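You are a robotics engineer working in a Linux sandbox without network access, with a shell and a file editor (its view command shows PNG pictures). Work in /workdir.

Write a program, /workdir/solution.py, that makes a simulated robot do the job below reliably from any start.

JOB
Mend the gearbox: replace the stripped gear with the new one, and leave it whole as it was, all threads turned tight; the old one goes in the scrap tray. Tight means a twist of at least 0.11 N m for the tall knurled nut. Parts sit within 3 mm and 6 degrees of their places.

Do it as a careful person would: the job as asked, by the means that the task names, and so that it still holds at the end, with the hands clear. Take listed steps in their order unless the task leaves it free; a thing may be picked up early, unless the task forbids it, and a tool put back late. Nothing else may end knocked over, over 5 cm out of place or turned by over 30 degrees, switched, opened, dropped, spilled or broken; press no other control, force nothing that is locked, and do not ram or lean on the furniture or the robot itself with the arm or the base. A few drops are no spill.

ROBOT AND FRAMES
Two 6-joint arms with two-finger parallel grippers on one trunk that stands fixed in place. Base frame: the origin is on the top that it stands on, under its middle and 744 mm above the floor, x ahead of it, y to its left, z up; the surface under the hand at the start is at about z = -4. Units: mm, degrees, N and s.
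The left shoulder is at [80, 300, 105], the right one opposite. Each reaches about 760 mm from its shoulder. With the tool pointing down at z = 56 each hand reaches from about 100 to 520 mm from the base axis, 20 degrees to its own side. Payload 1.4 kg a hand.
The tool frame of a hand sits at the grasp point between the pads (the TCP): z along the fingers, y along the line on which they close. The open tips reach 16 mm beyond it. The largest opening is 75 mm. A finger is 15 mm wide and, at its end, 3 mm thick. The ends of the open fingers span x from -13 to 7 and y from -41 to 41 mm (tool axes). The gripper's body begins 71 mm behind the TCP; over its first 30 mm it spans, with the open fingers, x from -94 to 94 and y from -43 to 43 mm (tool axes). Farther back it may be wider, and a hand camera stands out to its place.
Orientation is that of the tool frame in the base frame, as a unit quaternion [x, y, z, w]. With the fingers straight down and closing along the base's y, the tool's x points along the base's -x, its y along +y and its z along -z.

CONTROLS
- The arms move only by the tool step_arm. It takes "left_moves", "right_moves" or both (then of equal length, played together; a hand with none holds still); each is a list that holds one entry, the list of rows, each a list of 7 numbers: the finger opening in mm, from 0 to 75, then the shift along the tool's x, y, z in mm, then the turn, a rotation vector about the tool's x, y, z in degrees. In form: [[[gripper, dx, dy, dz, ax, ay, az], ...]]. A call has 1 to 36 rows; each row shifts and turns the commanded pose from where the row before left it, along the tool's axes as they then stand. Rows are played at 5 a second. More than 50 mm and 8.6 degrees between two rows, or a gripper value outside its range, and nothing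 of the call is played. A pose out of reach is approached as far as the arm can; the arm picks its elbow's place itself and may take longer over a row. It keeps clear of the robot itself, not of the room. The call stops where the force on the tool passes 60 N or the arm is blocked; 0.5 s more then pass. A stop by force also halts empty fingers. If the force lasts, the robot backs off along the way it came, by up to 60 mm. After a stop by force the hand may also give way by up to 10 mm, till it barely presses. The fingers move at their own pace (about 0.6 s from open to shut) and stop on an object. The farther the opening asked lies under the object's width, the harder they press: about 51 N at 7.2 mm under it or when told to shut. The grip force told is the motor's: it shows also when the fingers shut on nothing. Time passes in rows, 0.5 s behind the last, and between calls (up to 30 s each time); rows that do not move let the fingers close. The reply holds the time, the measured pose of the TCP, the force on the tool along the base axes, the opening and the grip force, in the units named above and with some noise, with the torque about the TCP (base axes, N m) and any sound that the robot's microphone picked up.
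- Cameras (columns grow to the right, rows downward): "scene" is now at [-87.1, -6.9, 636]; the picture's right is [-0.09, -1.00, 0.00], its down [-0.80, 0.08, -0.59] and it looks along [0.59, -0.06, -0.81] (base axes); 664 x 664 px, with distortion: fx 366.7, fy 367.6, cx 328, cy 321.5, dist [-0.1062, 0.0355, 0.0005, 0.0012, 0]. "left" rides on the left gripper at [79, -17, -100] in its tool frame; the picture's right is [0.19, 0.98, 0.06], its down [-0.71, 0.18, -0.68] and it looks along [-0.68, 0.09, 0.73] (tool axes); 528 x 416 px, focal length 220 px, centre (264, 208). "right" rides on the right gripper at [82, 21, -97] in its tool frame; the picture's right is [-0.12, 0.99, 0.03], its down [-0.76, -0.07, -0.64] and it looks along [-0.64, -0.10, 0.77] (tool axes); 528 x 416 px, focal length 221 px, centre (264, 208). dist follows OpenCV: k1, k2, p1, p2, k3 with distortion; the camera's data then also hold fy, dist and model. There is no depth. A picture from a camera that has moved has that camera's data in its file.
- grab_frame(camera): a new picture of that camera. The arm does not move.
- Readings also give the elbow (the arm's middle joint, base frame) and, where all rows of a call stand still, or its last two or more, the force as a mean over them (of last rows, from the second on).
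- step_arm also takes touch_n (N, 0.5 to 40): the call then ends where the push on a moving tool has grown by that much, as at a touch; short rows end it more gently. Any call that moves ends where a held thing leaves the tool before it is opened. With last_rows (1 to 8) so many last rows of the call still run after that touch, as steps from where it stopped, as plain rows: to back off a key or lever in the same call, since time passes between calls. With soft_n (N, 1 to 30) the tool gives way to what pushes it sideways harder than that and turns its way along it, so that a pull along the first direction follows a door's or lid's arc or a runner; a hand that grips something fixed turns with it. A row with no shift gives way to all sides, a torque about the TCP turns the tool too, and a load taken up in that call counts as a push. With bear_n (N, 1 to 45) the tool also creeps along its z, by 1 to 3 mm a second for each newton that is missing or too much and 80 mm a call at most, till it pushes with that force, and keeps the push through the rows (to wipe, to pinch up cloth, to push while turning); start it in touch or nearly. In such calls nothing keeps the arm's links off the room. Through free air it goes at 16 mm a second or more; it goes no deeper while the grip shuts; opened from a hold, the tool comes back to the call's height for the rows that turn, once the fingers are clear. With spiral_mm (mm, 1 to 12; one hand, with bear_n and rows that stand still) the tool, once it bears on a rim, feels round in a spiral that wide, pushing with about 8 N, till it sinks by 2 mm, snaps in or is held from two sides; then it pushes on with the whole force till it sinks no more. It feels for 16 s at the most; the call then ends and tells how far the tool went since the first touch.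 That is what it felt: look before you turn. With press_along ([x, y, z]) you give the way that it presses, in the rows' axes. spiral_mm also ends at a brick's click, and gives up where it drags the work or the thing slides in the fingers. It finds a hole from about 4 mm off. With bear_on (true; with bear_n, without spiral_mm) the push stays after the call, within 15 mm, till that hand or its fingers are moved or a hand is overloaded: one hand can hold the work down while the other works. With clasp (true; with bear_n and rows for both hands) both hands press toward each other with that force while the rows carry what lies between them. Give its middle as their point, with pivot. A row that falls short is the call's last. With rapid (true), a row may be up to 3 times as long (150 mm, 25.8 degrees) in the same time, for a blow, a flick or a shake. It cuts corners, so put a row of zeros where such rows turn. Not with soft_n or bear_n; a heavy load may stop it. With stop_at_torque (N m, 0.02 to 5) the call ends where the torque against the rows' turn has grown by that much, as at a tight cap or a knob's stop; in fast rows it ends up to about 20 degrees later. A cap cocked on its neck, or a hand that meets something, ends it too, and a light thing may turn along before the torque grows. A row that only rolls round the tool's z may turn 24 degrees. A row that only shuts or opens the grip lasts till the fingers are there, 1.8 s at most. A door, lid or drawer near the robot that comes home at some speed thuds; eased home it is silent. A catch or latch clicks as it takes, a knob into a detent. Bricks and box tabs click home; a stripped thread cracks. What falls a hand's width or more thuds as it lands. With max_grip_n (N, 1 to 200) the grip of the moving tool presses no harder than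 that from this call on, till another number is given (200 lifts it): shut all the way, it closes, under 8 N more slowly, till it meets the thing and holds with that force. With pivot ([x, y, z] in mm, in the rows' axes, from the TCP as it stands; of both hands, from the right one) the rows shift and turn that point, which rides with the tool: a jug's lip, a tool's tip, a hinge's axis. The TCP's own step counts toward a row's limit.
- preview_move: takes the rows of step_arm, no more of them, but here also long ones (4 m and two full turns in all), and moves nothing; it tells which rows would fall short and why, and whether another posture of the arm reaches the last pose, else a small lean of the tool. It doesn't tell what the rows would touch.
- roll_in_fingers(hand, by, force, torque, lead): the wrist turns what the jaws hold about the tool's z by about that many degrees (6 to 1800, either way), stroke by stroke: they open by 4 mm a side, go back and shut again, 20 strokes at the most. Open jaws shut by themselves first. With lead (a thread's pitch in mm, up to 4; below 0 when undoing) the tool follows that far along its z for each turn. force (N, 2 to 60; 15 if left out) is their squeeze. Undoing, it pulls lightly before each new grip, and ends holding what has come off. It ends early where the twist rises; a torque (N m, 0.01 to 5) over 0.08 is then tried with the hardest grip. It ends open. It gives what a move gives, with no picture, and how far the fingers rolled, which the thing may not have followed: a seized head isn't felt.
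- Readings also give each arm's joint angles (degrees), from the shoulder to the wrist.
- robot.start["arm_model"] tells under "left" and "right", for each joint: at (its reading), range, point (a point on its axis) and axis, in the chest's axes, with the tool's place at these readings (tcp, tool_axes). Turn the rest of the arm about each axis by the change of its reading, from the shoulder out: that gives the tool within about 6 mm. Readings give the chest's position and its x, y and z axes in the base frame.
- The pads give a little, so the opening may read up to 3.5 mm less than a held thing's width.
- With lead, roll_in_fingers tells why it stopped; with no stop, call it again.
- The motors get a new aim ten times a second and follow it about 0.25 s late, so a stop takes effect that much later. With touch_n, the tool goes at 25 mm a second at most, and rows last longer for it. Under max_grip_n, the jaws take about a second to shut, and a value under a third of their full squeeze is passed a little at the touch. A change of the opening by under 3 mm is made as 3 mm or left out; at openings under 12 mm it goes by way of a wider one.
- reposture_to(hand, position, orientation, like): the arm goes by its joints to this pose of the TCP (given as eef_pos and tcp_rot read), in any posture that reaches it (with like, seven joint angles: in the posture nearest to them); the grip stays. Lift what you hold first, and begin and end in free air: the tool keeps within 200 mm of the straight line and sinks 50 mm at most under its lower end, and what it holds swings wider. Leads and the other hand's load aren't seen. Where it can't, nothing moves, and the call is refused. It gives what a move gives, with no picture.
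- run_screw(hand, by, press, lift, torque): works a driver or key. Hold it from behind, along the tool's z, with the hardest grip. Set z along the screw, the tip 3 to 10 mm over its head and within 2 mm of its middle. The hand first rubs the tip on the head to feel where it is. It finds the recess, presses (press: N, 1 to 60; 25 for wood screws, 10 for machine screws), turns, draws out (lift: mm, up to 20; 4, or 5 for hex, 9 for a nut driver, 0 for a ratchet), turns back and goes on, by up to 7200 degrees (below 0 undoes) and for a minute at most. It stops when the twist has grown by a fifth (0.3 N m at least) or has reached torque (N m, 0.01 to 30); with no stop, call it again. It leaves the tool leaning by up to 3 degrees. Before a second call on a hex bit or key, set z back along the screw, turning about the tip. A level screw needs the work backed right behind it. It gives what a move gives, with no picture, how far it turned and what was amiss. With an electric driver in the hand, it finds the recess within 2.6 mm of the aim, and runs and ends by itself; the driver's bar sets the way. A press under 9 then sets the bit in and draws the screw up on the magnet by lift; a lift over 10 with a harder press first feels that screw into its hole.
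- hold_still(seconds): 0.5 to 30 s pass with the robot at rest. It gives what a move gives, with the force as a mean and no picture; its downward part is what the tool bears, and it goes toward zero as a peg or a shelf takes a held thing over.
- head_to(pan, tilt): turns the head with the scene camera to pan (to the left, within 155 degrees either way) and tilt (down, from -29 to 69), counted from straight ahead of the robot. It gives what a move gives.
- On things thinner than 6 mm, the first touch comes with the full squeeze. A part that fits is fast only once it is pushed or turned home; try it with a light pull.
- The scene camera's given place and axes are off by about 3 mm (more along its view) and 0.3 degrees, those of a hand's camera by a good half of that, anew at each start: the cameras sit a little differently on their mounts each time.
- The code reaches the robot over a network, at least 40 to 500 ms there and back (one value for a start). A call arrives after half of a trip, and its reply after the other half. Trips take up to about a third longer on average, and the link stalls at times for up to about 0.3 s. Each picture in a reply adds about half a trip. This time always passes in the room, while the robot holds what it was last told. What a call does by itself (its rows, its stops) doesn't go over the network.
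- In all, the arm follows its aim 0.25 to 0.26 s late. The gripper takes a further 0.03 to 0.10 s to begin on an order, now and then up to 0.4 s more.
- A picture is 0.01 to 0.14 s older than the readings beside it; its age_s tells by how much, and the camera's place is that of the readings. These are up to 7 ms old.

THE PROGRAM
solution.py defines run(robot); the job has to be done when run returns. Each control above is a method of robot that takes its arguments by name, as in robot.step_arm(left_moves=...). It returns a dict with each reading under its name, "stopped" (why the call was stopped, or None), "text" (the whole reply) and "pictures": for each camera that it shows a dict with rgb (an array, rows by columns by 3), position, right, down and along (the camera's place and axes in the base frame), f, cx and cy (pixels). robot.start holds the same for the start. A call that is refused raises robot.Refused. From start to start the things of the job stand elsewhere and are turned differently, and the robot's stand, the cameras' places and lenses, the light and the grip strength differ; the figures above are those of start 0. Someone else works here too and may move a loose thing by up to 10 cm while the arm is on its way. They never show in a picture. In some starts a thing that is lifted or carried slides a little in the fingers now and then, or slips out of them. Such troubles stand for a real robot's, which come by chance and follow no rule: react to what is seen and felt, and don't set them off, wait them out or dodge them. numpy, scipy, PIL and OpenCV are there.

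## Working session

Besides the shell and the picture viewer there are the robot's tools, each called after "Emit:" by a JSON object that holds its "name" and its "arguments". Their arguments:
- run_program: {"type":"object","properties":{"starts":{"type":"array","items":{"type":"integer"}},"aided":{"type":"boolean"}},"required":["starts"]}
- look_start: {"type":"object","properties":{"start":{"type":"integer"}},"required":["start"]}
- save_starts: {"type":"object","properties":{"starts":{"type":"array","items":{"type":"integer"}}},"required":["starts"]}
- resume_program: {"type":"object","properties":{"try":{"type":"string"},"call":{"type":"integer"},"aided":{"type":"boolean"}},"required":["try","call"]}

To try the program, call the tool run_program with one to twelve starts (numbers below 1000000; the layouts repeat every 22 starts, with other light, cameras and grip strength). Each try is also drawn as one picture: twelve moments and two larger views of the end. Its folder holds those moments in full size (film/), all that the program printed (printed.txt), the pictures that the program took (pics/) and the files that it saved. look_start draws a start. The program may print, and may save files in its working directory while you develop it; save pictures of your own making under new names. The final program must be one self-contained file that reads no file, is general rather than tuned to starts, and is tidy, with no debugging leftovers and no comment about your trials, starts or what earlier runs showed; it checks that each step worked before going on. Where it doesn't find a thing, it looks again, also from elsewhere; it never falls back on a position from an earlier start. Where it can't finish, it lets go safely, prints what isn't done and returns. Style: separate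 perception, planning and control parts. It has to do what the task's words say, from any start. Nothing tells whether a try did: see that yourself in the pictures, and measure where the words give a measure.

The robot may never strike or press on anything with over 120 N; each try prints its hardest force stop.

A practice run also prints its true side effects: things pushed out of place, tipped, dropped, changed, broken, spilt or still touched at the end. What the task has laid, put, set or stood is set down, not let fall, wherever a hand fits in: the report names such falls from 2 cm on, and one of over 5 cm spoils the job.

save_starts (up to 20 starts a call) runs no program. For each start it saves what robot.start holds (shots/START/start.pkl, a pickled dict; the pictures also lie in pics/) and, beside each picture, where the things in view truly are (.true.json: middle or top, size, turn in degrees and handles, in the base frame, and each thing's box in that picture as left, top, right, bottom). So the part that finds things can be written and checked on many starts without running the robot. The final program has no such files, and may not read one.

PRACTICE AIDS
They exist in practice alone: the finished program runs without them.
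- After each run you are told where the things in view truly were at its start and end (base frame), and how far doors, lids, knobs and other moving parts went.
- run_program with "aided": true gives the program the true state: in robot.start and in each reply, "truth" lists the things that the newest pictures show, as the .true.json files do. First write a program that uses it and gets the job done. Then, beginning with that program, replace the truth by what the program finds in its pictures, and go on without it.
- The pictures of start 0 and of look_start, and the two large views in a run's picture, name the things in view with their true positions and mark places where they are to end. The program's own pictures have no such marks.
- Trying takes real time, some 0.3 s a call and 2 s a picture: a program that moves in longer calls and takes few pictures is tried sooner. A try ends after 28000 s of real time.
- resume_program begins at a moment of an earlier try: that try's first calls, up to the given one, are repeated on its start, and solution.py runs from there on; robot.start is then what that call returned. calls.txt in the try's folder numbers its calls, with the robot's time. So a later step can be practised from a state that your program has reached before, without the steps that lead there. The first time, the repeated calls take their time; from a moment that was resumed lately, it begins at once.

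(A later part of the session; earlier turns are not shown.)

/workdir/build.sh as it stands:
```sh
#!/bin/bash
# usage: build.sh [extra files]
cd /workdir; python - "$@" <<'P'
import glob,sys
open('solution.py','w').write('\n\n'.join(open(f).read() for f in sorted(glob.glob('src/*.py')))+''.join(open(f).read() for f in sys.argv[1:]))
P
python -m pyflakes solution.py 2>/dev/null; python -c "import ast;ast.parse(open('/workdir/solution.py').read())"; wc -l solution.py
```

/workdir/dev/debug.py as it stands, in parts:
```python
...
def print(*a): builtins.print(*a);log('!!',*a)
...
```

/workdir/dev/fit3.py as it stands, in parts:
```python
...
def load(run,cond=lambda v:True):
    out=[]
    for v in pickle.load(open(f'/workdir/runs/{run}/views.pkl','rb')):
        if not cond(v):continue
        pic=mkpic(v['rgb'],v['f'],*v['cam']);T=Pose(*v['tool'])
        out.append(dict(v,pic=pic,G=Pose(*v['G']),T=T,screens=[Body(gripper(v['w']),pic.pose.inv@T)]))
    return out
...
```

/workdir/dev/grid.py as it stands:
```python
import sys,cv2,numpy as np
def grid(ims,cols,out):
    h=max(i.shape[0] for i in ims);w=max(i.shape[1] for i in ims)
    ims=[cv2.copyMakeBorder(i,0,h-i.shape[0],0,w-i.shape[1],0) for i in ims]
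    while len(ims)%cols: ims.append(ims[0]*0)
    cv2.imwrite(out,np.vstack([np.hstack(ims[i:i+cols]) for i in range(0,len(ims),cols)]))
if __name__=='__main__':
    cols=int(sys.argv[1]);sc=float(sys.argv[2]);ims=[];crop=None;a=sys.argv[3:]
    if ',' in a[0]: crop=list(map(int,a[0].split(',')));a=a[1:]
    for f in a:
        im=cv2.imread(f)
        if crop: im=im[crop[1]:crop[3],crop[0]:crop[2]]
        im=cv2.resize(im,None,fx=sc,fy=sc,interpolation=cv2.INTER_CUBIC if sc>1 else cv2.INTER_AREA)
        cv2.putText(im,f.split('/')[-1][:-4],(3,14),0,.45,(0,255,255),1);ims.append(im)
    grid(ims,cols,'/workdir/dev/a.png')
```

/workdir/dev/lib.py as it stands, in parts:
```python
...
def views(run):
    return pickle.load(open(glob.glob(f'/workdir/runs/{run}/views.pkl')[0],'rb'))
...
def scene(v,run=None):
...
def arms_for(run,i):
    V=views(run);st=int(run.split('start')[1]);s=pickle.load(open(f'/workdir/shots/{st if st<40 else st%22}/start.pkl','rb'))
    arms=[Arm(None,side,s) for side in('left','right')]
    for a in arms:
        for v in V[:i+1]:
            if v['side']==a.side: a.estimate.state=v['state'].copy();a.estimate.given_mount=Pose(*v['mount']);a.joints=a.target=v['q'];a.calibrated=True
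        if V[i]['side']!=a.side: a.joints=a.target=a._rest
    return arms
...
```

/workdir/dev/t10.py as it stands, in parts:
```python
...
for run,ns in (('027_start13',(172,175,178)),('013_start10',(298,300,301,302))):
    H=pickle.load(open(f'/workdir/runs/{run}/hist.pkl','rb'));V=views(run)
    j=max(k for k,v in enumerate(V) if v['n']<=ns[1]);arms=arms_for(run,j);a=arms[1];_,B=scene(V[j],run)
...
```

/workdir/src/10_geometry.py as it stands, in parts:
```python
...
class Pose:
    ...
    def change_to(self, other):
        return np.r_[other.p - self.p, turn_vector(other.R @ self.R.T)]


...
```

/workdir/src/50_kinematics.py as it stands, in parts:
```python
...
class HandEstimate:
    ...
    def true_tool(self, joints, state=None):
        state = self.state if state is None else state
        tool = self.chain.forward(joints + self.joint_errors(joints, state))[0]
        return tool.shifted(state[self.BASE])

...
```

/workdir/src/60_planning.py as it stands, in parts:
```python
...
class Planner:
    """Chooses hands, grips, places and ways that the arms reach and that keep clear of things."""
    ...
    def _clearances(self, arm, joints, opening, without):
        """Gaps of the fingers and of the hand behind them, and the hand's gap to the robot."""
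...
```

Emit:
{"name": "run_program", "arguments": {"starts": [113,114,115,116,117,118,119,120,121,122,123,124]}}

```text
start 113: the program ran to its end; ended at 782 s after 658 calls; force stops 0; side effects: none; picture: runs/031_start113/film.png
truly, at the start (base frame, mm): new gear middle [88.0, -98.0, 4.0], turned -69.0 degrees; gearbox lid middle [301.0, 47.0, 74.0], turned -83.0 degrees; tall knurled nut middle [295.0, 93.0, 76.0], turned -83.0 degrees; tall knurled nut middle [306.0, 1.0, 76.0], turned -83.0 degrees; scrap top [388.0, -82.0, -4.0], turned -11.0 degrees; gearbox leaflet middle [526.0, 232.0, 125.0], turned -87.0 degrees; scrap tray middle [388.0, -82.0, 6.0], turned -11.0 degrees
truly, at the end (base frame, mm): gearbox lid middle [301.0, 46.0, 74.0], turned -83.0 degrees; tall knurled nut middle [295.0, 93.0, 76.0], turned -172.0 degrees; tall knurled nut middle [306.0, 1.0, 76.0], turned -64.0 degrees; stripped gear middle [388.0, -82.0, 8.0], turned -4.0 degrees; scrap top [388.0, -82.0, -4.0], turned -11.0 degrees; gearbox leaflet middle [526.0, 232.0, 125.0], turned -87.0 degrees; scrap tray middle [388.0, -82.0, 6.0], turned -11.0 degrees
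The inner nut is tight, at 0.29 N m.
The outer nut is tight, at 0.31 N m.
The gearbox is mended.

start 114: the program ran to its end; ended at 1038 s after 691 calls; force stops 0; side effects: none; picture: runs/031_start114/film.png
truly, at the start (base frame, mm): new gear middle [217.0, 112.0, 6.0], turned 177.0 degrees; gearbox lid middle [289.0, 142.0, 78.0], turned -87.0 degrees; tall knurled nut middle [287.0, 189.0, 82.0], turned 153.0 degrees; tall knurled nut middle [292.0, 94.0, 82.0], turned 94.0 degrees; scrap top [369.0, 4.0, -2.0], turned -163.0 degrees; gearbox leaflet middle [589.0, 135.0, 125.0], turned -88.0 degrees; scrap tray middle [369.0, 4.0, 8.0], turned -163.0 degrees
truly, at the end (base frame, mm): gearbox lid middle [289.0, 143.0, 77.0], turned -88.0 degrees; tall knurled nut middle [287.0, 189.0, 80.0], turned -7.0 degrees; tall knurled nut middle [292.0, 94.0, 80.0], turned -146.0 degrees; stripped gear middle [371.0, 3.0, 10.0], turned -103.0 degrees; scrap top [369.0, 4.0, -2.0], turned -163.0 degrees; scrap tray middle [369.0, 4.0, 8.0], turned -163.0 degrees; gearbox leaflet middle [589.0, 135.0, 125.0], turned -88.0 degrees
The inner nut is tight, at 0.23 N m.
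The outer nut is tight, at 0.24 N m.
The gearbox is mended.

start 115: the program ran to its end; ended at 1098 s after 684 calls; force stops 0; side effects: none; picture: runs/031_start115/film.png
truly, at the start (base frame, mm): new gear middle [225.0, 32.0, 11.0], turned 131.0 degrees; gearbox lid middle [274.0, 107.0, 77.0], turned -91.0 degrees; tall knurled nut middle [275.0, 151.0, 81.0], turned 70.0 degrees; tall knurled nut middle [273.0, 62.0, 80.0], turned -91.0 degrees; scrap top [359.0, -94.0, 3.0], turned -88.0 degrees; gearbox leaflet middle [567.0, 239.0, 131.0], turned -95.0 degrees; scrap tray middle [359.0, -94.0, 13.0], turned -88.0 degrees
truly, at the end (base frame, mm): gearbox lid middle [273.0, 107.0, 77.0], turned -91.0 degrees; tall knurled nut middle [275.0, 151.0, 80.0], turned 180.0 degrees; tall knurled nut middle [273.0, 62.0, 80.0], turned 100.0 degrees; stripped gear middle [364.0, -100.0, 15.0], turned -10.0 degrees; scrap top [359.0, -94.0, 3.0], turned -88.0 degrees; scrap tray middle [359.0, -94.0, 13.0], turned -88.0 degrees; gearbox leaflet middle [567.0, 239.0, 131.0], turned -95.0 degrees
Trouble: the stripped gear didn't meet the ground where it should.
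The inner nut is tight, at 0.29 N m.
The outer nut is tight, at 0.22 N m.
The gearbox is mended.

start 116: the program ran to its end; ended at 773 s after 628 calls; force stops 0; side effects: none; picture: runs/031_start116/film.png
truly, at the start (base frame, mm): new gear middle [240.0, -34.0, 8.0], turned 72.0 degrees; gearbox lid middle [321.0, 46.0, 77.0], turned -87.0 degrees; tall knurled nut middle [319.0, 92.0, 80.0], turned -87.0 degrees; tall knurled nut middle [323.0, 0.0, 80.0], turned 19.0 degrees; scrap top [427.0, -179.0, 0.0], turned -93.0 degrees; scrap tray middle [427.0, -179.0, 9.0], turned -93.0 degrees; gearbox leaflet middle [577.0, 192.0, 131.0], turned -91.0 degrees
truly, at the end (base frame, mm): gearbox lid middle [321.0, 47.0, 77.0], turned -87.0 degrees; tall knurled nut middle [319.0, 92.0, 80.0], turned -97.0 degrees; tall knurled nut middle [323.0, 0.0, 80.0], turned 162.0 degrees; stripped gear middle [427.0, -178.0, 12.0], turned -111.0 degrees; scrap top [427.0, -179.0, 0.0], turned -93.0 degrees; scrap tray middle [427.0, -179.0, 9.0], turned -93.0 degrees; gearbox leaflet middle [577.0, 192.0, 131.0], turned -91.0 degrees
The inner nut is tight, at 0.51 N m.
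The outer nut is tight, at 0.36 N m.
The gearbox is mended.

start 117: the program ran to its end; ended at 1163 s after 762 calls; force stops 0; side effects: none; picture: runs/031_start117/film.png
truly, at the start (base frame, mm): new gear middle [367.0, 88.0, 5.0], turned 80.0 degrees; gearbox lid middle [269.0, 116.0, 76.0], turned -91.0 degrees; tall knurled nut middle [270.0, 163.0, 79.0], turned -91.0 degrees; tall knurled nut middle [267.0, 68.0, 79.0], turned -91.0 degrees; scrap top [369.0, -94.0, -3.0], turned -91.0 degrees; scrap tray middle [369.0, -94.0, 6.0], turned -91.0 degrees; gearbox leaflet middle [557.0, 73.0, 127.0], turned -98.0 degrees
truly, at the end (base frame, mm): gearbox lid middle [269.0, 115.0, 76.0], turned -91.0 degrees; tall knurled nut middle [270.0, 163.0, 79.0], turned 23.0 degrees; tall knurled nut middle [267.0, 68.0, 79.0], turned 140.0 degrees; stripped gear middle [371.0, -94.0, 8.0], turned -171.0 degrees; scrap top [369.0, -94.0, -3.0], turned -91.0 degrees; scrap tray middle [369.0, -94.0, 6.0], turned -91.0 degrees; gearbox leaflet middle [557.0, 73.0, 127.0], turned -98.0 degrees
Trouble: the left hand stopped: stopped in row 11 (left hand): the held thing left the tool; the commanded pose is now the measured one.
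Trouble: the stripped gear didn't meet the ground where it should.
Trouble: the stripped gear didn't meet the ground where it should.
Trouble: the stripped gear didn't meet the ground where it should.
Trouble: the stripped gear didn't meet the ground where it should.
Trouble: the stripped gear didn't meet the ground where it should.
The inner nut is tight, at 0.21 N m.
The outer nut is tight, at 0.31 N m.
The gearbox is mended.

start 118: the program ran to its end; ended at 1183 s after 765 calls; force stops 0; side effects: none; picture: runs/031_start118/film.png
truly, at the start (base frame, mm): new gear middle [172.0, -117.0, 2.0], turned -82.0 degrees; gearbox lid middle [255.0, 15.0, 72.0], turned -94.0 degrees; tall knurled nut middle [258.0, 62.0, 75.0], turned -94.0 degrees; tall knurled nut middle [251.0, -31.0, 76.0], turned -153.0 degrees; scrap top [290.0, -179.0, -6.0], turned 18.0 degrees; scrap tray middle [290.0, -179.0, 4.0], turned 18.0 degrees; gearbox leaflet middle [522.0, -49.0, 118.0], turned -103.0 degrees
truly, at the end (base frame, mm): new gear middle [253.0, 26.0, 58.0], turned 26.0 degrees; gearbox lid middle [255.0, 14.0, 72.0], turned -94.0 degrees; tall knurled nut middle [258.0, 62.0, 75.0], turned -32.0 degrees; tall knurled nut middle [251.0, -31.0, 75.0], turned -100.0 degrees; stripped gear middle [292.0, -178.0, 6.0], turned 136.0 degrees; scrap top [290.0, -179.0, -6.0], turned 18.0 degrees; scrap tray middle [290.0, -179.0, 4.0], turned 18.0 degrees; gearbox leaflet middle [522.0, -49.0, 118.0], turned -103.0 degrees
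The inner nut is tight, at 0.52 N m.
The outer nut is tight, at 0.44 N m.
The gearbox is mended.

start 119: the program ran to its end; ended at 938 s after 758 calls; force stops 0; side effects: none; picture: runs/031_start119/film.png
truly, at the start (base frame, mm): new gear middle [225.0, -4.0, 8.0], turned 69.0 degrees; gearbox lid middle [310.0, 70.0, 75.0], turned -96.0 degrees; tall knurled nut middle [315.0, 115.0, 78.0], turned 63.0 degrees; tall knurled nut middle [305.0, 25.0, 78.0], turned -96.0 degrees; scrap top [339.0, -98.0, 0.0], turned 87.0 degrees; scrap tray middle [339.0, -98.0, 10.0], turned 87.0 degrees; gearbox leaflet middle [567.0, 15.0, 134.0], turned -92.0 degrees
truly, at the end (base frame, mm): gearbox lid middle [310.0, 70.0, 75.0], turned -97.0 degrees; tall knurled nut middle [315.0, 115.0, 78.0], turned -74.0 degrees; tall knurled nut middle [305.0, 25.0, 78.0], turned 125.0 degrees; stripped gear middle [338.0, -100.0, 11.0], turned -34.0 degrees; scrap top [339.0, -98.0, 0.0], turned 87.0 degrees; scrap tray middle [339.0, -98.0, 10.0], turned 87.0 degrees
Trouble: the lid isn't where it should be.
The inner nut is tight, at 0.32 N m.
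The outer nut is tight, at 0.27 N m.
The gearbox is mended.

start 120: the program ran to its end; ended at 918 s after 575 calls; force stops 0; side effects: none; picture: runs/031_start120/film.png
truly, at the start (base frame, mm): new gear middle [17.0, 136.0, 9.0], turned 69.0 degrees; gearbox lid middle [252.0, 134.0, 76.0], turned -85.0 degrees; tall knurled nut middle [248.0, 178.0, 79.0], turned -85.0 degrees; tall knurled nut middle [255.0, 89.0, 80.0], turned 108.0 degrees; scrap top [326.0, -26.0, 2.0], turned -100.0 degrees; gearbox leaflet middle [575.0, 90.0, 136.0], turned -87.0 degrees; scrap tray middle [326.0, -26.0, 12.0], turned -100.0 degrees
truly, at the end (base frame, mm): gearbox lid middle [251.0, 133.0, 76.0], turned -85.0 degrees; tall knurled nut middle [248.0, 178.0, 79.0], turned -90.0 degrees; tall knurled nut middle [255.0, 89.0, 79.0], turned -16.0 degrees; stripped gear middle [328.0, -26.0, 13.0], turned -100.0 degrees; scrap top [326.0, -26.0, 2.0], turned -100.0 degrees; scrap tray middle [326.0, -26.0, 12.0], turned -100.0 degrees; gearbox leaflet middle [575.0, 90.0, 136.0], turned -87.0 degrees
The inner nut is tight, at 0.30 N m.
The outer nut is tight, at 0.35 N m.
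The gearbox is mended.

start 121: the program ran to its end; ended at 1020 s after 742 calls; force stops 0; side effects: none; picture: runs/031_start121/film.png
truly, at the start (base frame, mm): new gear middle [209.0, 88.0, 10.0], turned 0.0 degrees; gearbox lid middle [332.0, 87.0, 79.0], turned -94.0 degrees; tall knurled nut middle [335.0, 134.0, 82.0], turned -94.0 degrees; tall knurled nut middle [329.0, 41.0, 84.0], turned 109.0 degrees; scrap top [330.0, -128.0, 2.0], turned -133.0 degrees; scrap tray middle [330.0, -128.0, 12.0], turned -133.0 degrees; gearbox leaflet middle [604.0, -26.0, 135.0], turned -88.0 degrees
truly, at the end (base frame, mm): gearbox lid middle [331.0, 88.0, 79.0], turned -94.0 degrees; tall knurled nut middle [335.0, 134.0, 82.0], turned -165.0 degrees; tall knurled nut middle [329.0, 41.0, 82.0], turned -127.0 degrees; stripped gear middle [329.0, -127.0, 14.0], turned -14.0 degrees; scrap top [330.0, -128.0, 2.0], turned -133.0 degrees; scrap tray middle [330.0, -128.0, 12.0], turned -133.0 degrees
The inner nut is tight, at 0.54 N m.
The outer nut is tight, at 0.49 N m.
The gearbox is mended.

start 122: the program ran to its end; ended at 859 s after 683 calls; force stops 0; side effects: none; picture: runs/031_start122/film.png
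truly, at the start (base frame, mm): new gear middle [155.0, -85.0, 7.0], turned -167.0 degrees; gearbox lid middle [321.0, 111.0, 75.0], turned -89.0 degrees; tall knurled nut middle [320.0, 157.0, 78.0], turned -89.0 degrees; tall knurled nut middle [321.0, 66.0, 78.0], turned 13.0 degrees; scrap top [418.0, -108.0, -1.0], turned -88.0 degrees; scrap tray middle [418.0, -108.0, 9.0], turned -88.0 degrees; gearbox leaflet middle [601.0, 163.0, 122.0], turned -84.0 degrees
truly, at the end (base frame, mm): gearbox lid middle [321.0, 112.0, 75.0], turned -89.0 degrees; tall knurled nut middle [320.0, 157.0, 78.0], turned 178.0 degrees; tall knurled nut middle [321.0, 66.0, 78.0], turned -75.0 degrees; stripped gear middle [417.0, -111.0, 11.0], turned -139.0 degrees; scrap top [418.0, -108.0, -1.0], turned -88.0 degrees; scrap tray middle [418.0, -108.0, 9.0], turned -88.0 degrees; gearbox leaflet middle [601.0, 163.0, 122.0], turned -84.0 degrees
The inner nut is tight, at 0.30 N m.
The outer nut is tight, at 0.20 N m.
The gearbox is mended.

start 123: the program ran to its end; ended at 782 s after 675 calls; force stops 0; side effects: none; picture: runs/031_start123/film.png
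truly, at the start (base frame, mm): new gear middle [134.0, 24.0, 3.0], turned -22.0 degrees; gearbox lid middle [295.0, 27.0, 75.0], turned -87.0 degrees; tall knurled nut middle [293.0, 74.0, 79.0], turned 7.0 degrees; tall knurled nut middle [298.0, -21.0, 78.0], turned 174.0 degrees; scrap top [379.0, -154.0, -5.0], turned -70.0 degrees; scrap tray middle [379.0, -154.0, 4.0], turned -70.0 degrees; gearbox leaflet middle [612.0, -4.0, 122.0], turned -84.0 degrees
truly, at the end (base frame, mm): gearbox lid middle [295.0, 26.0, 75.0], turned -87.0 degrees; tall knurled nut middle [293.0, 74.0, 78.0], turned -48.0 degrees; tall knurled nut middle [298.0, -21.0, 78.0], turned 150.0 degrees; stripped gear middle [379.0, -152.0, 7.0], turned -60.0 degrees; scrap top [379.0, -154.0, -5.0], turned -70.0 degrees; scrap tray middle [379.0, -154.0, 4.0], turned -70.0 degrees
The inner nut is tight, at 0.38 N m.
The outer nut is tight, at 0.41 N m.
The gearbox is mended.

start 124: the program ran to its end; ended at 1011 s after 732 calls; force stops 0; side effects: none; picture: runs/031_start124/film.png
truly, at the start (base frame, mm): new gear middle [103.0, -8.0, 7.0], turned 141.0 degrees; gearbox lid middle [212.0, 54.0, 76.0], turned -96.0 degrees; tall knurled nut middle [217.0, 99.0, 80.0], turned -14.0 degrees; tall knurled nut middle [208.0, 8.0, 80.0], turned 177.0 degrees; scrap top [271.0, -84.0, -1.0], turned 92.0 degrees; scrap tray middle [271.0, -84.0, 9.0], turned 92.0 degrees; gearbox leaflet middle [458.0, -70.0, 119.0], turned -98.0 degrees
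truly, at the end (base frame, mm): gearbox lid middle [212.0, 54.0, 76.0], turned -96.0 degrees; tall knurled nut middle [217.0, 99.0, 79.0], turned -133.0 degrees; tall knurled nut middle [208.0, 8.0, 79.0], turned -63.0 degrees; stripped gear middle [271.0, -83.0, 11.0], turned -60.0 degrees; scrap top [271.0, -84.0, -1.0], turned 92.0 degrees; scrap tray middle [271.0, -84.0, 9.0], turned 92.0 degrees; gearbox leaflet middle [458.0, -70.0, 119.0], turned -98.0 degrees
Trouble: the left hand stopped: stopped in row 21 (left hand): the held thing left the tool; the commanded pose is now the measured one.
The inner nut is tight, at 0.41 N m.
The outer nut is tight, at 0.36 N m.
The gearbox is mended.
```

```bash
cd /workdir && grep -l "meet the ground" runs/0[12]*/printed.txt runs/03*/printed.txt; ./build.sh dev/debug.py; cd dev; cat > t21.py <<'E'
from lib import *
run=sys.argv[1];n0,n1=map(int,sys.argv[2:4]);V=views(run);j=max(i for i,v in enumerate(V) if v['n']<=n0+1)
arms=arms_for(run,j);k=V[j]['side']=='right';a=arms[k];pic,B=scene(V[j],run);pl=Planner(B,arms)
H=pickle.load(open(f'/workdir/runs/{run}/hist.pkl','rb'))
for n,tag,A in H:
    if n0<=n<=n1:
        q,t,w,tq=A[k];T=a.estimate.true_tool(q);G=a.estimate.true_tool(t)
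        print(n,tag[:10],q.round(1),(q-t).round(2),'z',G.p[2].round(1),G.change_to(T)[:3].round(1),np.round(pl._clearances(a,t,w,None)))
E
python t21.py 029_start27 232 255
```

```text
runs/014_start23/printed.txt
runs/018_start11/printed.txt
runs/018_start17/printed.txt
runs/018_start8/printed.txt
runs/019_start9/printed.txt
runs/027_start13/printed.txt
runs/029_start27/printed.txt
runs/031_start115/printed.txt
runs/031_start117/printed.txt
2360 solution.py
232 scrap stri [48.4 48.9 47.4 78.4 90.7 98.2] [ 0.13  0.25 -0.28  0.09  0.1   0.09] z 64.9 [-0.3 -0.9 -0.9] [31. 40. 40.]
233 check_hold [48.4 48.9 47.4 78.4 90.7 98.2] [ 0.13  0.25 -0.28  0.09  0.1   0.09] z 64.9 [-0.3 -0.9 -0.9] [31. 40. 40.]
234 _stand str [48.5 57.2 37.5 85.2 90.8 98.4] [ 0.04  0.46 -1.19  0.59 -0.11  0.16] z 36.8 [ 0.5 -1.5  1.5] [23. 40. 40.]
235 _stand str [48.2 57.1 38.6 84.5 91.  98.2] [-0.07  0.27 -0.04 -0.06  0.1   0.01] z 36.8 [ 0.8  0.5 -2.2] [23. 40. 40.]
236 _stand str [48.  56.4 39.9 83.8 90.6 98. ] [-0.16 -0.33  1.21 -0.71 -0.28 -0.16] z 36.8 [-0.3  1.2 -2.3] [23. 40. 40.]
237 _stand str [48.4 56.9 38.4 84.7 91.1 98.3] [-0.02  0.08 -0.27  0.11  0.12  0.09] z 36.8 [ 0.7 -0.   0.5] [23. 40. 40.]
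238 lower  [48.4 56.9 38.3 84.6 90.9 98.1] [-0.01  0.29 -1.35  0.9  -0.02 -0.12] z 33.8 [ 0.5 -0.5  3.6] [21. 40. 40.]
239 recover  [48.4 56.9 38.2 84.6 90.7 97.9] [-0.01 -0.02 -0.11 -0.06 -0.18 -0.16] z 37.4 [ 0.  -0.7  0.8] [23. 40. 40.]
240 recover  [47.9 49.9 46.2 79.3 90.4 98.1] [-0.11  0.01  0.29 -0.16 -0.14  0.12] z 62.4 [ 0.2  0.5 -1.3] [33. 40. 40.]
241 scrap stri [47.9 49.9 46.2 79.3 90.4 98.1] [-0.11  0.01  0.29 -0.16 -0.14  0.12] z 62.4 [ 0.2  0.5 -1.3] [33. 40. 40.]
242 scrap stri [47.9 49.9 46.2 79.3 90.4 98.1] [-0.11  0.01  0.29 -0.16 -0.14  0.12] z 62.4 [ 0.2  0.5 -1.3] [33. 40. 40.]
243 scrap stri [48.3 49.3 46.8 78.9 90.8 98. ] [ 0.06  0.7  -0.91  0.54  0.25 -0.09] z 64.8 [ 0.5 -0.3 -1.8] [31. 40. 40.]
244 check_hold [48.3 49.3 46.8 78.9 90.8 98. ] [ 0.06  0.7  -0.91  0.54  0.25 -0.09] z 64.8 [ 0.5 -0.3 -1.8] [31. 40. 40.]
245 _stand str [48.5 56.5 38.7 84.5 90.9 98.2] [ 0.08 -0.27  0.05 -0.07 -0.02 -0.01] z 37.1 [-0.3 -0.7  2. ] [23. 40. 40.]
246 _stand str [48.2 56.8 38.2 84.8 90.9 98.2] [ 0.   -0.02 -0.48  0.22 -0.02  0.01] z 37.0 [ 0.5 -0.7  2.3] [23. 40. 40.]
247 _stand str [48.1 56.8 39.  84.3 90.9 98.2] [-0.06  0.06  0.31 -0.28 -0.03  0.06] z 37.0 [ 0.4  0.2 -1.8] [23. 40. 40.]
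248 _stand str [48.3 57.  37.7 85.3 90.8 98.1] [-0.09  0.26 -1.03  0.74 -0.07 -0.09] z 37.0 [0.6 0.2 2.4] [23. 40. 40.]
249 lower  [48.4 56.6 40.  83.7 90.9 98.2] [ 0.06 -0.04  0.29 -0.05 -0.    0.02] z 34.0 [-0.9  0.3 -0.9] [21. 40. 40.]
250 lower  [48.4 56.4 40.9 82.9 90.9 98.2] [ 0.   -0.    0.21 -0.02 -0.   -0.01] z 31.0 [-0.5  0.5 -0.9] [18. 40. 40.]
251 lower  [48.3 56.2 41.9 82.1 90.9 98.2] [-0.02 -0.09  0.37 -0.08 -0.    0.04] z 28.0 [-0.5  0.8 -0.9] [15. 40. 40.]
252 lower  [48.4 56.1 42.7 81.3 91.  98.3] [ 0.08 -0.12  0.22 -0.05  0.07  0.08] z 25.0 [-0.7  0.  -0.1] [12. 40. 40.]
253 lower  [48.3 56.  42.9 81.1 90.8 98. ] [-0.05 -0.13 -0.37  0.47 -0.07 -0.21] z 22.0 [-0.2  0.5  2.7] [ 9. 40. 40.]
254 lower  [48.3 55.5 43.9 80.4 91.  98.5] [ 0.02 -0.51 -0.25  0.56  0.12  0.29] z 19.0 [-0.2  0.5  5.2] [ 6. 40. 40.]
255 _let_go st [48.3 55.6 43.6 80.7 91.1 98.5] [ 0.01  0.09 -0.3   0.31  0.03  0.01] z 24.3 [-0.2  0.2  0.5] [11. 40. 40.]
```

Emit:
{"name": "run_program", "arguments": {"starts": [117,115], "aided": true}}

```text
start 117: the program ran to its end; ended at 709 s after 435 calls; force stops 0; side effects: none; picture: runs/032_start117/film.png
truly, at the start (base frame, mm): new gear middle [367.0, 88.0, 5.0], turned 80.0 degrees; gearbox lid middle [269.0, 116.0, 76.0], turned -91.0 degrees; tall knurled nut middle [270.0, 163.0, 79.0], turned -91.0 degrees; tall knurled nut middle [267.0, 68.0, 79.0], turned -91.0 degrees; scrap top [369.0, -94.0, -3.0], turned -91.0 degrees; scrap tray middle [369.0, -94.0, 6.0], turned -91.0 degrees; gearbox leaflet middle [557.0, 73.0, 127.0], turned -98.0 degrees
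truly, at the end (base frame, mm): new gear middle [367.0, 88.0, 5.0], turned 80.0 degrees; gearbox lid middle [268.0, 115.0, 76.0], turned -91.0 degrees; tall knurled nut middle [450.0, 181.0, 1.0], turned 128.0 degrees; tall knurled nut middle [259.0, -3.0, 7.0], turned 24.0 degrees; scrap top [369.0, -94.0, -3.0], turned -91.0 degrees; scrap tray middle [369.0, -94.0, 6.0], turned -91.0 degrees; gearbox leaflet middle [557.0, 73.0, 127.0], turned -98.0 degrees
Trouble: the left hand stopped: stopped in row 2 (left hand): the held thing left the tool; the commanded pose is now the measured one.
Trouble: the fingers didn't close on the inner nut.
Trouble: no hand gets at the inner nut.
Trouble: no hand gets at the inner nut.
Trouble: no hand gets at the inner nut.
Trouble: no hand gets at the inner nut.
Trouble: no hand gets at the inner nut.
Trouble: no hand gets at the inner nut.
Not done: take off the inner nut, take off the lid, scrap the stripped gear, fit the new gear, fit the lid, screw on the inner nut, screw on the outer nut.

start 115: the program ran to its end; ended at 1071 s after 668 calls; force stops 0; side effects: none; picture: runs/032_start115/film.png
truly, at the start (base frame, mm): new gear middle [225.0, 32.0, 11.0], turned 131.0 degrees; gearbox lid middle [274.0, 107.0, 77.0], turned -91.0 degrees; tall knurled nut middle [275.0, 151.0, 81.0], turned 70.0 degrees; tall knurled nut middle [273.0, 62.0, 80.0], turned -91.0 degrees; scrap top [359.0, -94.0, 3.0], turned -88.0 degrees; gearbox leaflet middle [567.0, 239.0, 131.0], turned -95.0 degrees; scrap tray middle [359.0, -94.0, 13.0], turned -88.0 degrees
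truly, at the end (base frame, mm): gearbox lid middle [274.0, 107.0, 77.0], turned -91.0 degrees; tall knurled nut middle [275.0, 151.0, 80.0], turned -180.0 degrees; tall knurled nut middle [273.0, 62.0, 80.0], turned 123.0 degrees; stripped gear middle [363.0, -99.0, 15.0], turned -10.0 degrees; scrap top [359.0, -94.0, 3.0], turned -88.0 degrees; scrap tray middle [359.0, -94.0, 13.0], turned -88.0 degrees; gearbox leaflet middle [567.0, 239.0, 131.0], turned -95.0 degrees
The inner nut is tight, at 0.22 N m.
The outer nut is tight, at 0.23 N m.
The gearbox is mended.
```

```bash
cd /workdir && ./build.sh && cmp solution.py bak/solution_031.py && echo same; wc -l solution.py src/*.py; tail -60 runs/032_start117/log.txt | cut -c1-220
```

```text
2284 solution.py
same
  2284 solution.py
   257 src/10_geometry.py
    77 src/20_models.py
   162 src/25_bench.py
   235 src/30_vision.py
   127 src/40_survey.py
   162 src/45_parts.py
   132 src/50_kinematics.py
    47 src/55_tracking.py
   370 src/60_planning.py
   197 src/70_arm.py
   163 src/75_scout.py
   293 src/80_skills.py
    38 src/90_job.py
  4544 total
 347  572s  !! Trouble: no hand gets at the inner nut.
 347  572s  recover
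 349  580s  take_off inner nut
 357  590s     look 52 left fix [ 0.1  0.5 -0.3  0.   0.1 -0. ] s 0.990 drift [0.1 0.2 0.2]
 359  592s     look 53 left fix [ 0.1 -0.7  0.6 -0.1 -0.1 -0.1] s 0.990 drift [-0.2  0.2 -0.2]
 361  595s     look 54 left fix [ 0.  -0.9  0.8 -0.  -0.1  0. ] s 0.990 drift [ 0.1  0.1 -0.1]
 361  595s    look_round [444.6 185.   20. ] 3 cpu 1.1
 368  603s      look 55 left fix [ 0.2  0.8  0.6 -0.  -0.1 -0. ] s 0.990 drift [-0.1  1.2 -0.4]
 370  606s      look 56 left fix [ 0.1  0.1 -0.7  0.   0.1  0.1] s 0.990 drift [ 0.2  0.2 -0.1]
 372  609s      look 57 left fix [ 0.1 -0.4 -0.1 -0.  -0.  -0. ] s 0.990 drift [-0.3  0.5  0.1]
 374  613s      look 58 left fix [-0.4  0.2 -0.3  0.   0.1 -0. ] s 0.990 drift [ 0.8  0.2 -0.4]
 376  615s      look 59 left fix [-0.4 -0.  -0.4  0.1  0.1  0. ] s 0.991 drift [ 0.1  0.2 -0. ]
 376  615s     look_round [445.1 183.6  10.3] 5 cpu 2.0
 376  615s    _measure inner nut loose [-71.  178.2   7.8] tilt 89 | true-est [2.5 1.9 0.2] tilt 90 cpu 2.4
 376  615s   find inner nut loose [-71.  178.2   7.8] tilt 89 | true-est [2.5 1.9 0.2] tilt 90 cpu 6.4
 376  615s   find inner nut loose [-71.  178.2   7.8] tilt 89 | true-est [2.5 1.9 0.2] tilt 90 
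 376  615s   park inner nut
 376  615s     find inner nut loose [-71.  178.2   7.8] tilt 89 | true-est [2.5 1.9 0.2] tilt 90 
 376  615s     grasp None cpu 3.2
 376  615s  !! Trouble: no hand gets at the inner nut.
 376  615s  recover
 378  623s  take_off inner nut
 386  632s     look 60 left fix [ 0.3  0.8 -0.3  0.   0.1  0. ] s 0.990 drift [ 0.1 -0.  -0.2]
 388  635s     look 61 left fix [ 0.1 -1.1  0.4 -0.1 -0.1 -0.1] s 0.990 drift [ 0.4  0.8 -0. ]
 390  638s     look 62 left fix [-0.1  0.   0.1  0.1 -0.   0. ] s 0.990 drift [-0.2  0.6  0. ]
 390  638s    look_round [444.5 185.   20. ] 3 cpu 1.2
 397  646s      look 63 left fix [-0.   0.1  0.6 -0.  -0.1 -0. ] s 0.990 drift [ 0.2  0.2 -0.5]
 399  649s      look 64 left fix [ 0.  -0.4 -0.2 -0.  -0.   0.1] s 0.991 drift [-0.   0.4 -0.2]
 401  651s      look 65 left fix [ 0.1 -0.1 -0.   0.  -0.  -0. ] s 0.991 drift [-0.3 -0.7  0.2]
 403  655s      look 66 left fix [ 0.   0.6 -0.7  0.   0.1  0. ] s 0.990 drift [0.2 0.  0.2]
 405  658s      look 67 left fix [-0.3 -0.  -0.3  0.1  0.   0.1] s 0.991 drift [ 0.3 -0.2  0.2]
 405  658s     look_round [444.3 184.7  10.8] 5 cpu 2.1
 405  658s    _measure inner nut loose [-71.3 178.4   7.8] tilt 89 | true-est [2.8 1.8 0.2] tilt 90 cpu 2.5
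 405  658s   find inner nut loose [-71.3 178.4   7.8] tilt 89 | true-est [2.8 1.8 0.2] tilt 90 cpu 6.4
 405  658s   find inner nut loose [-71.3 178.4   7.8] tilt 89 | true-est [2.8 1.8 0.2] tilt 90 
 405  658s   park inner nut
 405  658s     find inner nut loose [-71.3 178.4   7.8] tilt 89 | true-est [2.8 1.8 0.2] tilt 90 
 405  658s     grasp None cpu 3.5
 405  658s  !! Trouble: no hand gets at the inner nut.
 405  658s  recover
 407  665s  take_off inner nut
 415  675s     look 68 left fix [ 0.1  0.4 -0.4 -0.   0.1  0. ] s 0.991 drift [ 0.1 -0.2  0.1]
 417  678s     look 69 left fix [ 0.2 -0.7  0.8 -0.1 -0.1 -0.1] s 0.990 drift [ 0.1 -0.1  0.2]
 419  681s     look 70 left fix [-0.1 -0.4  0.6  0.  -0.1  0.1] s 0.990 drift [-0.1  0.7  0.2]
 419  681s    look_round [444.7 185.2  20. ] 3 cpu 1.3
 426  689s      look 71 left fix [ 0.1  0.7  0.5 -0.1 -0.1 -0. ] s 0.991 drift [ 0.  -0.2  0.2]
 428  692s      look 72 left fix [-0.   0.3 -0.5  0.1  0.1  0. ] s 0.991 drift [-0. -0. -0.]
 430  695s      look 73 left fix [-0.1 -0.2  0.5 -0.  -0.   0. ] s 0.991 drift [ 0.4  0.5 -0.1]
 432  699s      look 74 left fix [-0.  -0.1 -0.7 -0.   0.1 -0. ] s 0.991 drift [ 0.   0.2 -0.1]
 434  701s      look 75 left fix [-0.2 -0.3 -0.2  0.1  0.   0. ] s 0.991 drift [ 0.1 -0.3 -0. ]
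 434  701s     look_round [445.8 183.2   9.6] 5 cpu 2.2
 434  701s    _measure inner nut loose [-70.9 178.2   7.5] tilt 89 | true-est [2.4 1.9 0.5] tilt 90 cpu 2.5
 434  701s   find inner nut loose [-70.9 178.2   7.5] tilt 89 | true-est [2.4 1.9 0.5] tilt 90 cpu 6.9
 434  701s   find inner nut loose [-70.9 178.2   7.5] tilt 89 | true-est [2.4 1.9 0.5] tilt 90 
 434  701s   park inner nut
 434  701s     find inner nut loose [-70.9 178.2   7.5] tilt 89 | true-est [2.4 1.9 0.5] tilt 90 
 434  701s     grasp None cpu 3.3
 434  701s  !! Trouble: no hand gets at the inner nut.
 435  709s  !! Not done: take off the inner nut, take off the lid, scrap the stripped gear, fit the new gear, fit the lid, screw on the inner nut, screw on the outer nut.
 435  709s  real 681 cpu 86
```

```bash
cd /workdir && cat src/70_arm.py
```

```text
# =====================================================================================
# Control: the arms
# =====================================================================================


class Trouble(Exception):
    """A step did not work out."""


class OutOfReach(Trouble):
    """The robot kept an arm from going where it was told."""


class Link:
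    """Passes calls to the robot and its readings to the arms."""

    def __init__(self, robot):
        self.robot = robot
        self.arms = [Arm(self, side, robot.start) for side in ("left", "right")]
        self.call("hold_still", seconds=1)
        for arm in self.arms:
            arm.start_afresh()

    def call(self, name, **arguments):
        try:
            reply = getattr(self.robot, name)(**arguments)
        except self.robot.Refused as refusal:
            raise Trouble(f"the robot refused: {refusal}") from refusal
        if "left_eef_pos" in reply:
            for arm in self.arms:
                arm.take(reply)
        return reply

    def picture(self, camera):
        return Picture(self.call("grab_frame", camera=camera)["pictures"][camera])


class Arm:
    """Moves a hand by its true poses, through soft joints that stick."""

    STIFFNESS = np.array([70, 65, 70, 10, 9, 10.0])  # N m a radian
    STICKING = np.array([0.17, 0.22, 0.15, 0.14, 0.2, 0.24])  # degrees

    def __init__(self, link, side, start):
        self.link, self.side = link, side
        chest = Pose(np.array(start["chest axes"]).T, start["chest position"])
        self.chain = Chain(start["arm_model"][side], chest)
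        self.estimate = HandEstimate(self.chain, None)
        self.joints = self.chain.rest
        self.take(start)
        self.estimate.given_mount = self.read.inv @ Picture(start["pictures"][side]).pose
        self.calibrated, self.fixes = False, 0
        self.opening = WIDE_OPEN
        self.start_afresh()
        overhead = Pose(turn(Z * 180) @ DOWN, self.chain.base * [1, 1.08, 0] + 230 * Z)
        self._rest, self.tucked = (eased_joints(self, overhead.shifted(X * reach))
                                   for reach in (190, 125))

    def take(self, reply):
        def reading(name):
            return reply[f"{self.side}_{name}"]
        self.read = Pose(Rotation.from_quat(reading("tcp_rot")).as_matrix(), reading("eef_pos"))
        coarse = np.array(reading("joint angles"), float)[Chain.USED]
        joints = self.chain.inverse(self.read, coarse)
        self._note(coarse if joints is None else joints)
        self.width, self.torque = reading("width"), np.array(reading("wrist_torque"))

    def take_camera(self, camera):
        """A picture's own data tell where the motors had got to by then."""
        joints = self.chain.inverse(camera @ self.estimate.given_mount.inv, self.joints)
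        if joints is not None:
            self._note(joints)

    def _note(self, joints):
        self.estimate.moved(joints - self.joints)
        self.joints = joints

    def start_afresh(self):
        """Take it that the robot's command is now where the hand stands."""
        self.command, self.target, self.lead, self.rests = self.read, self.joints, np.zeros(6), 0

    @property
    def tool(self):
        return self.estimate.true_tool(self.joints)

    @property
    def aim(self):
        return self.estimate.true_tool(self.target)

    @property
    def rest(self):
        """Where the hand waits, clear of the work."""
        return self.estimate.true_tool(self._rest)

    @property
    def waits(self):
        return np.linalg.norm(self.aim.change_to(self.rest)) < 5

    @property
    def margin(self):
        """The gap to keep from things in passing."""
        return 10 if self.calibrated else 28

    def _row(self, start, end):
        step = start.inv @ end
        return [float(value) for value in (self.opening, *step.p, *turn_vector(step.R))]

    def admits(self, tool):
        """Whether the robot, which keeps clear of itself, lets the hand work at a pose."""
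        inward = level(heading(self.chain.base - tool.p)) - Z
        path = np.linspace(self.target, eased_joints(self, tool.shifted(3 * inward)), 7)
        poses = [self.command] + [self.chain.forward(joints)[0] for joints in path[1:]]
        rows = list(map(self._row, poses, poses[1:]))
        text = self.link.call("preview_move", **{f"{self.side}_moves": [rows]})["text"]
        other = next(arm for arm in self.link.arms if arm is not self)
        blocked = "robot's body" in text or (other.waits and "other arm" in text)
        return not (blocked and f"{len(rows)} (" in text)

    def _play(self, commands, **options):
        """Play a row for each commanded pose, or several where it lies far off."""
        poses = [self.command]
        for command in commands:
            start, change = poses[-1], poses[-1].change_to(command)
            count = int(max(np.linalg.norm(change[:3]) / 48, np.linalg.norm(change[3:]) / 25)) + 1
            poses += [start.nudged(change * (k + 1) / count) for k in range(count)]
        rows, self.command = list(map(self._row, poses, poses[1:])), poses[-1]
        for first in range(0, len(rows), 36):
            part = rows[first:first + 36]
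            quick = {"rapid": True} if max(np.linalg.norm(r[4:]) for r in part) > 8.5 else {}
            reply = self.link.call("step_arm", **{f"{self.side}_moves": [part]}, **quick, **options)
            if reply["stopped"]:
                self.start_afresh()
                raise Trouble(f"the {self.side} hand stopped: {reply['stopped']}")
            if "out of reach" in reply["text"]:
                self.start_afresh()
                raise OutOfReach(f"the {self.side} hand fell short of its aim")

    def follow(self, path, push=0.0, free=True):
        """Go through these joint angles, pressing down with push (N).

        In free air, where the hand comes to rest shows where its command truly lies."""
        commands, before = [], self.joints
        slack, backlash = self.estimate.slack, self.estimate.BACKLASH
        for joints in path:
            slack = np.clip(slack - 4 * (joints - before), -backlash, backlash)
            self.lead = np.clip(self.lead + 4 * (joints - before), -self.STICKING, self.STICKING)
            self.target = joints + self.estimate.slack - slack
            levers = np.degrees(self.chain.slopes(joints)[1][2]) / 1000
            aimed = self.target + self.lead - np.degrees(levers * push / self.STIFFNESS)
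            aimed = np.clip(aimed, self.chain.low + 0.6, self.chain.high - 0.6)
            commands.append(self.chain.forward(aimed)[0])
            before = joints
        self._play(commands)
        if free:
            self.rests += 1
            miss = self.chain.forward(self.target)[0].change_to(self.read)
            self.command = self.command.nudged(miss * max(1 / self.rests, 0.3))

    def go_through(self, poses, **how):
        path = [self.target]
        for pose in poses:
            path.append(eased_joints(self, pose, path[-1]))
            if self.chain.room(path[-1]) < -3:
                raise Trouble(f"the {self.side} hand doesn't reach where it has to go")
        self.follow(path[1:], **how)

    def move(self, goal, step=6.0, **how):
        """Go straight to a pose, by rows of that many mm."""
        start = self.aim
        change = start.change_to(goal)
        count = int(max(np.linalg.norm(change[:3]) / step, np.linalg.norm(change[3:]) / 8)) + 1
        self.go_through([start.nudged(change * (k + 1) / count) for k in range(count)], **how)

    def settle(self, goal, within=0.45, tries=7):
        """Come to rest closely on a pose in free air."""
        for _ in range(tries):
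            miss = self.tool.change_to(goal)
            if np.linalg.norm(miss * [1, 1, 0.5, 0.4, 0.4, 0.3]) < within:
                break
            self.move(goal)

    def lower(self, goal):
        """Sink to a pose and on, till the hand is held back; returns how high above it that is."""
        for height in np.arange((self.aim.p - goal.p)[2] - 3, -18, -3):
            self.move(goal.shifted(Z * height), step=1.6, free=False)
            if (self.tool.p - self.aim.p)[2] > 3.4:
                break
        return (self.tool.p - goal.p)[2]

    def relax(self):
        """Stop pressing on what the hand touches."""
        self.follow([self.joints], free=False)

    def grip(self, opening):
        if opening != self.opening:
            self.opening = opening
            self._play([self.command] * 2, max_grip_n=200)
```

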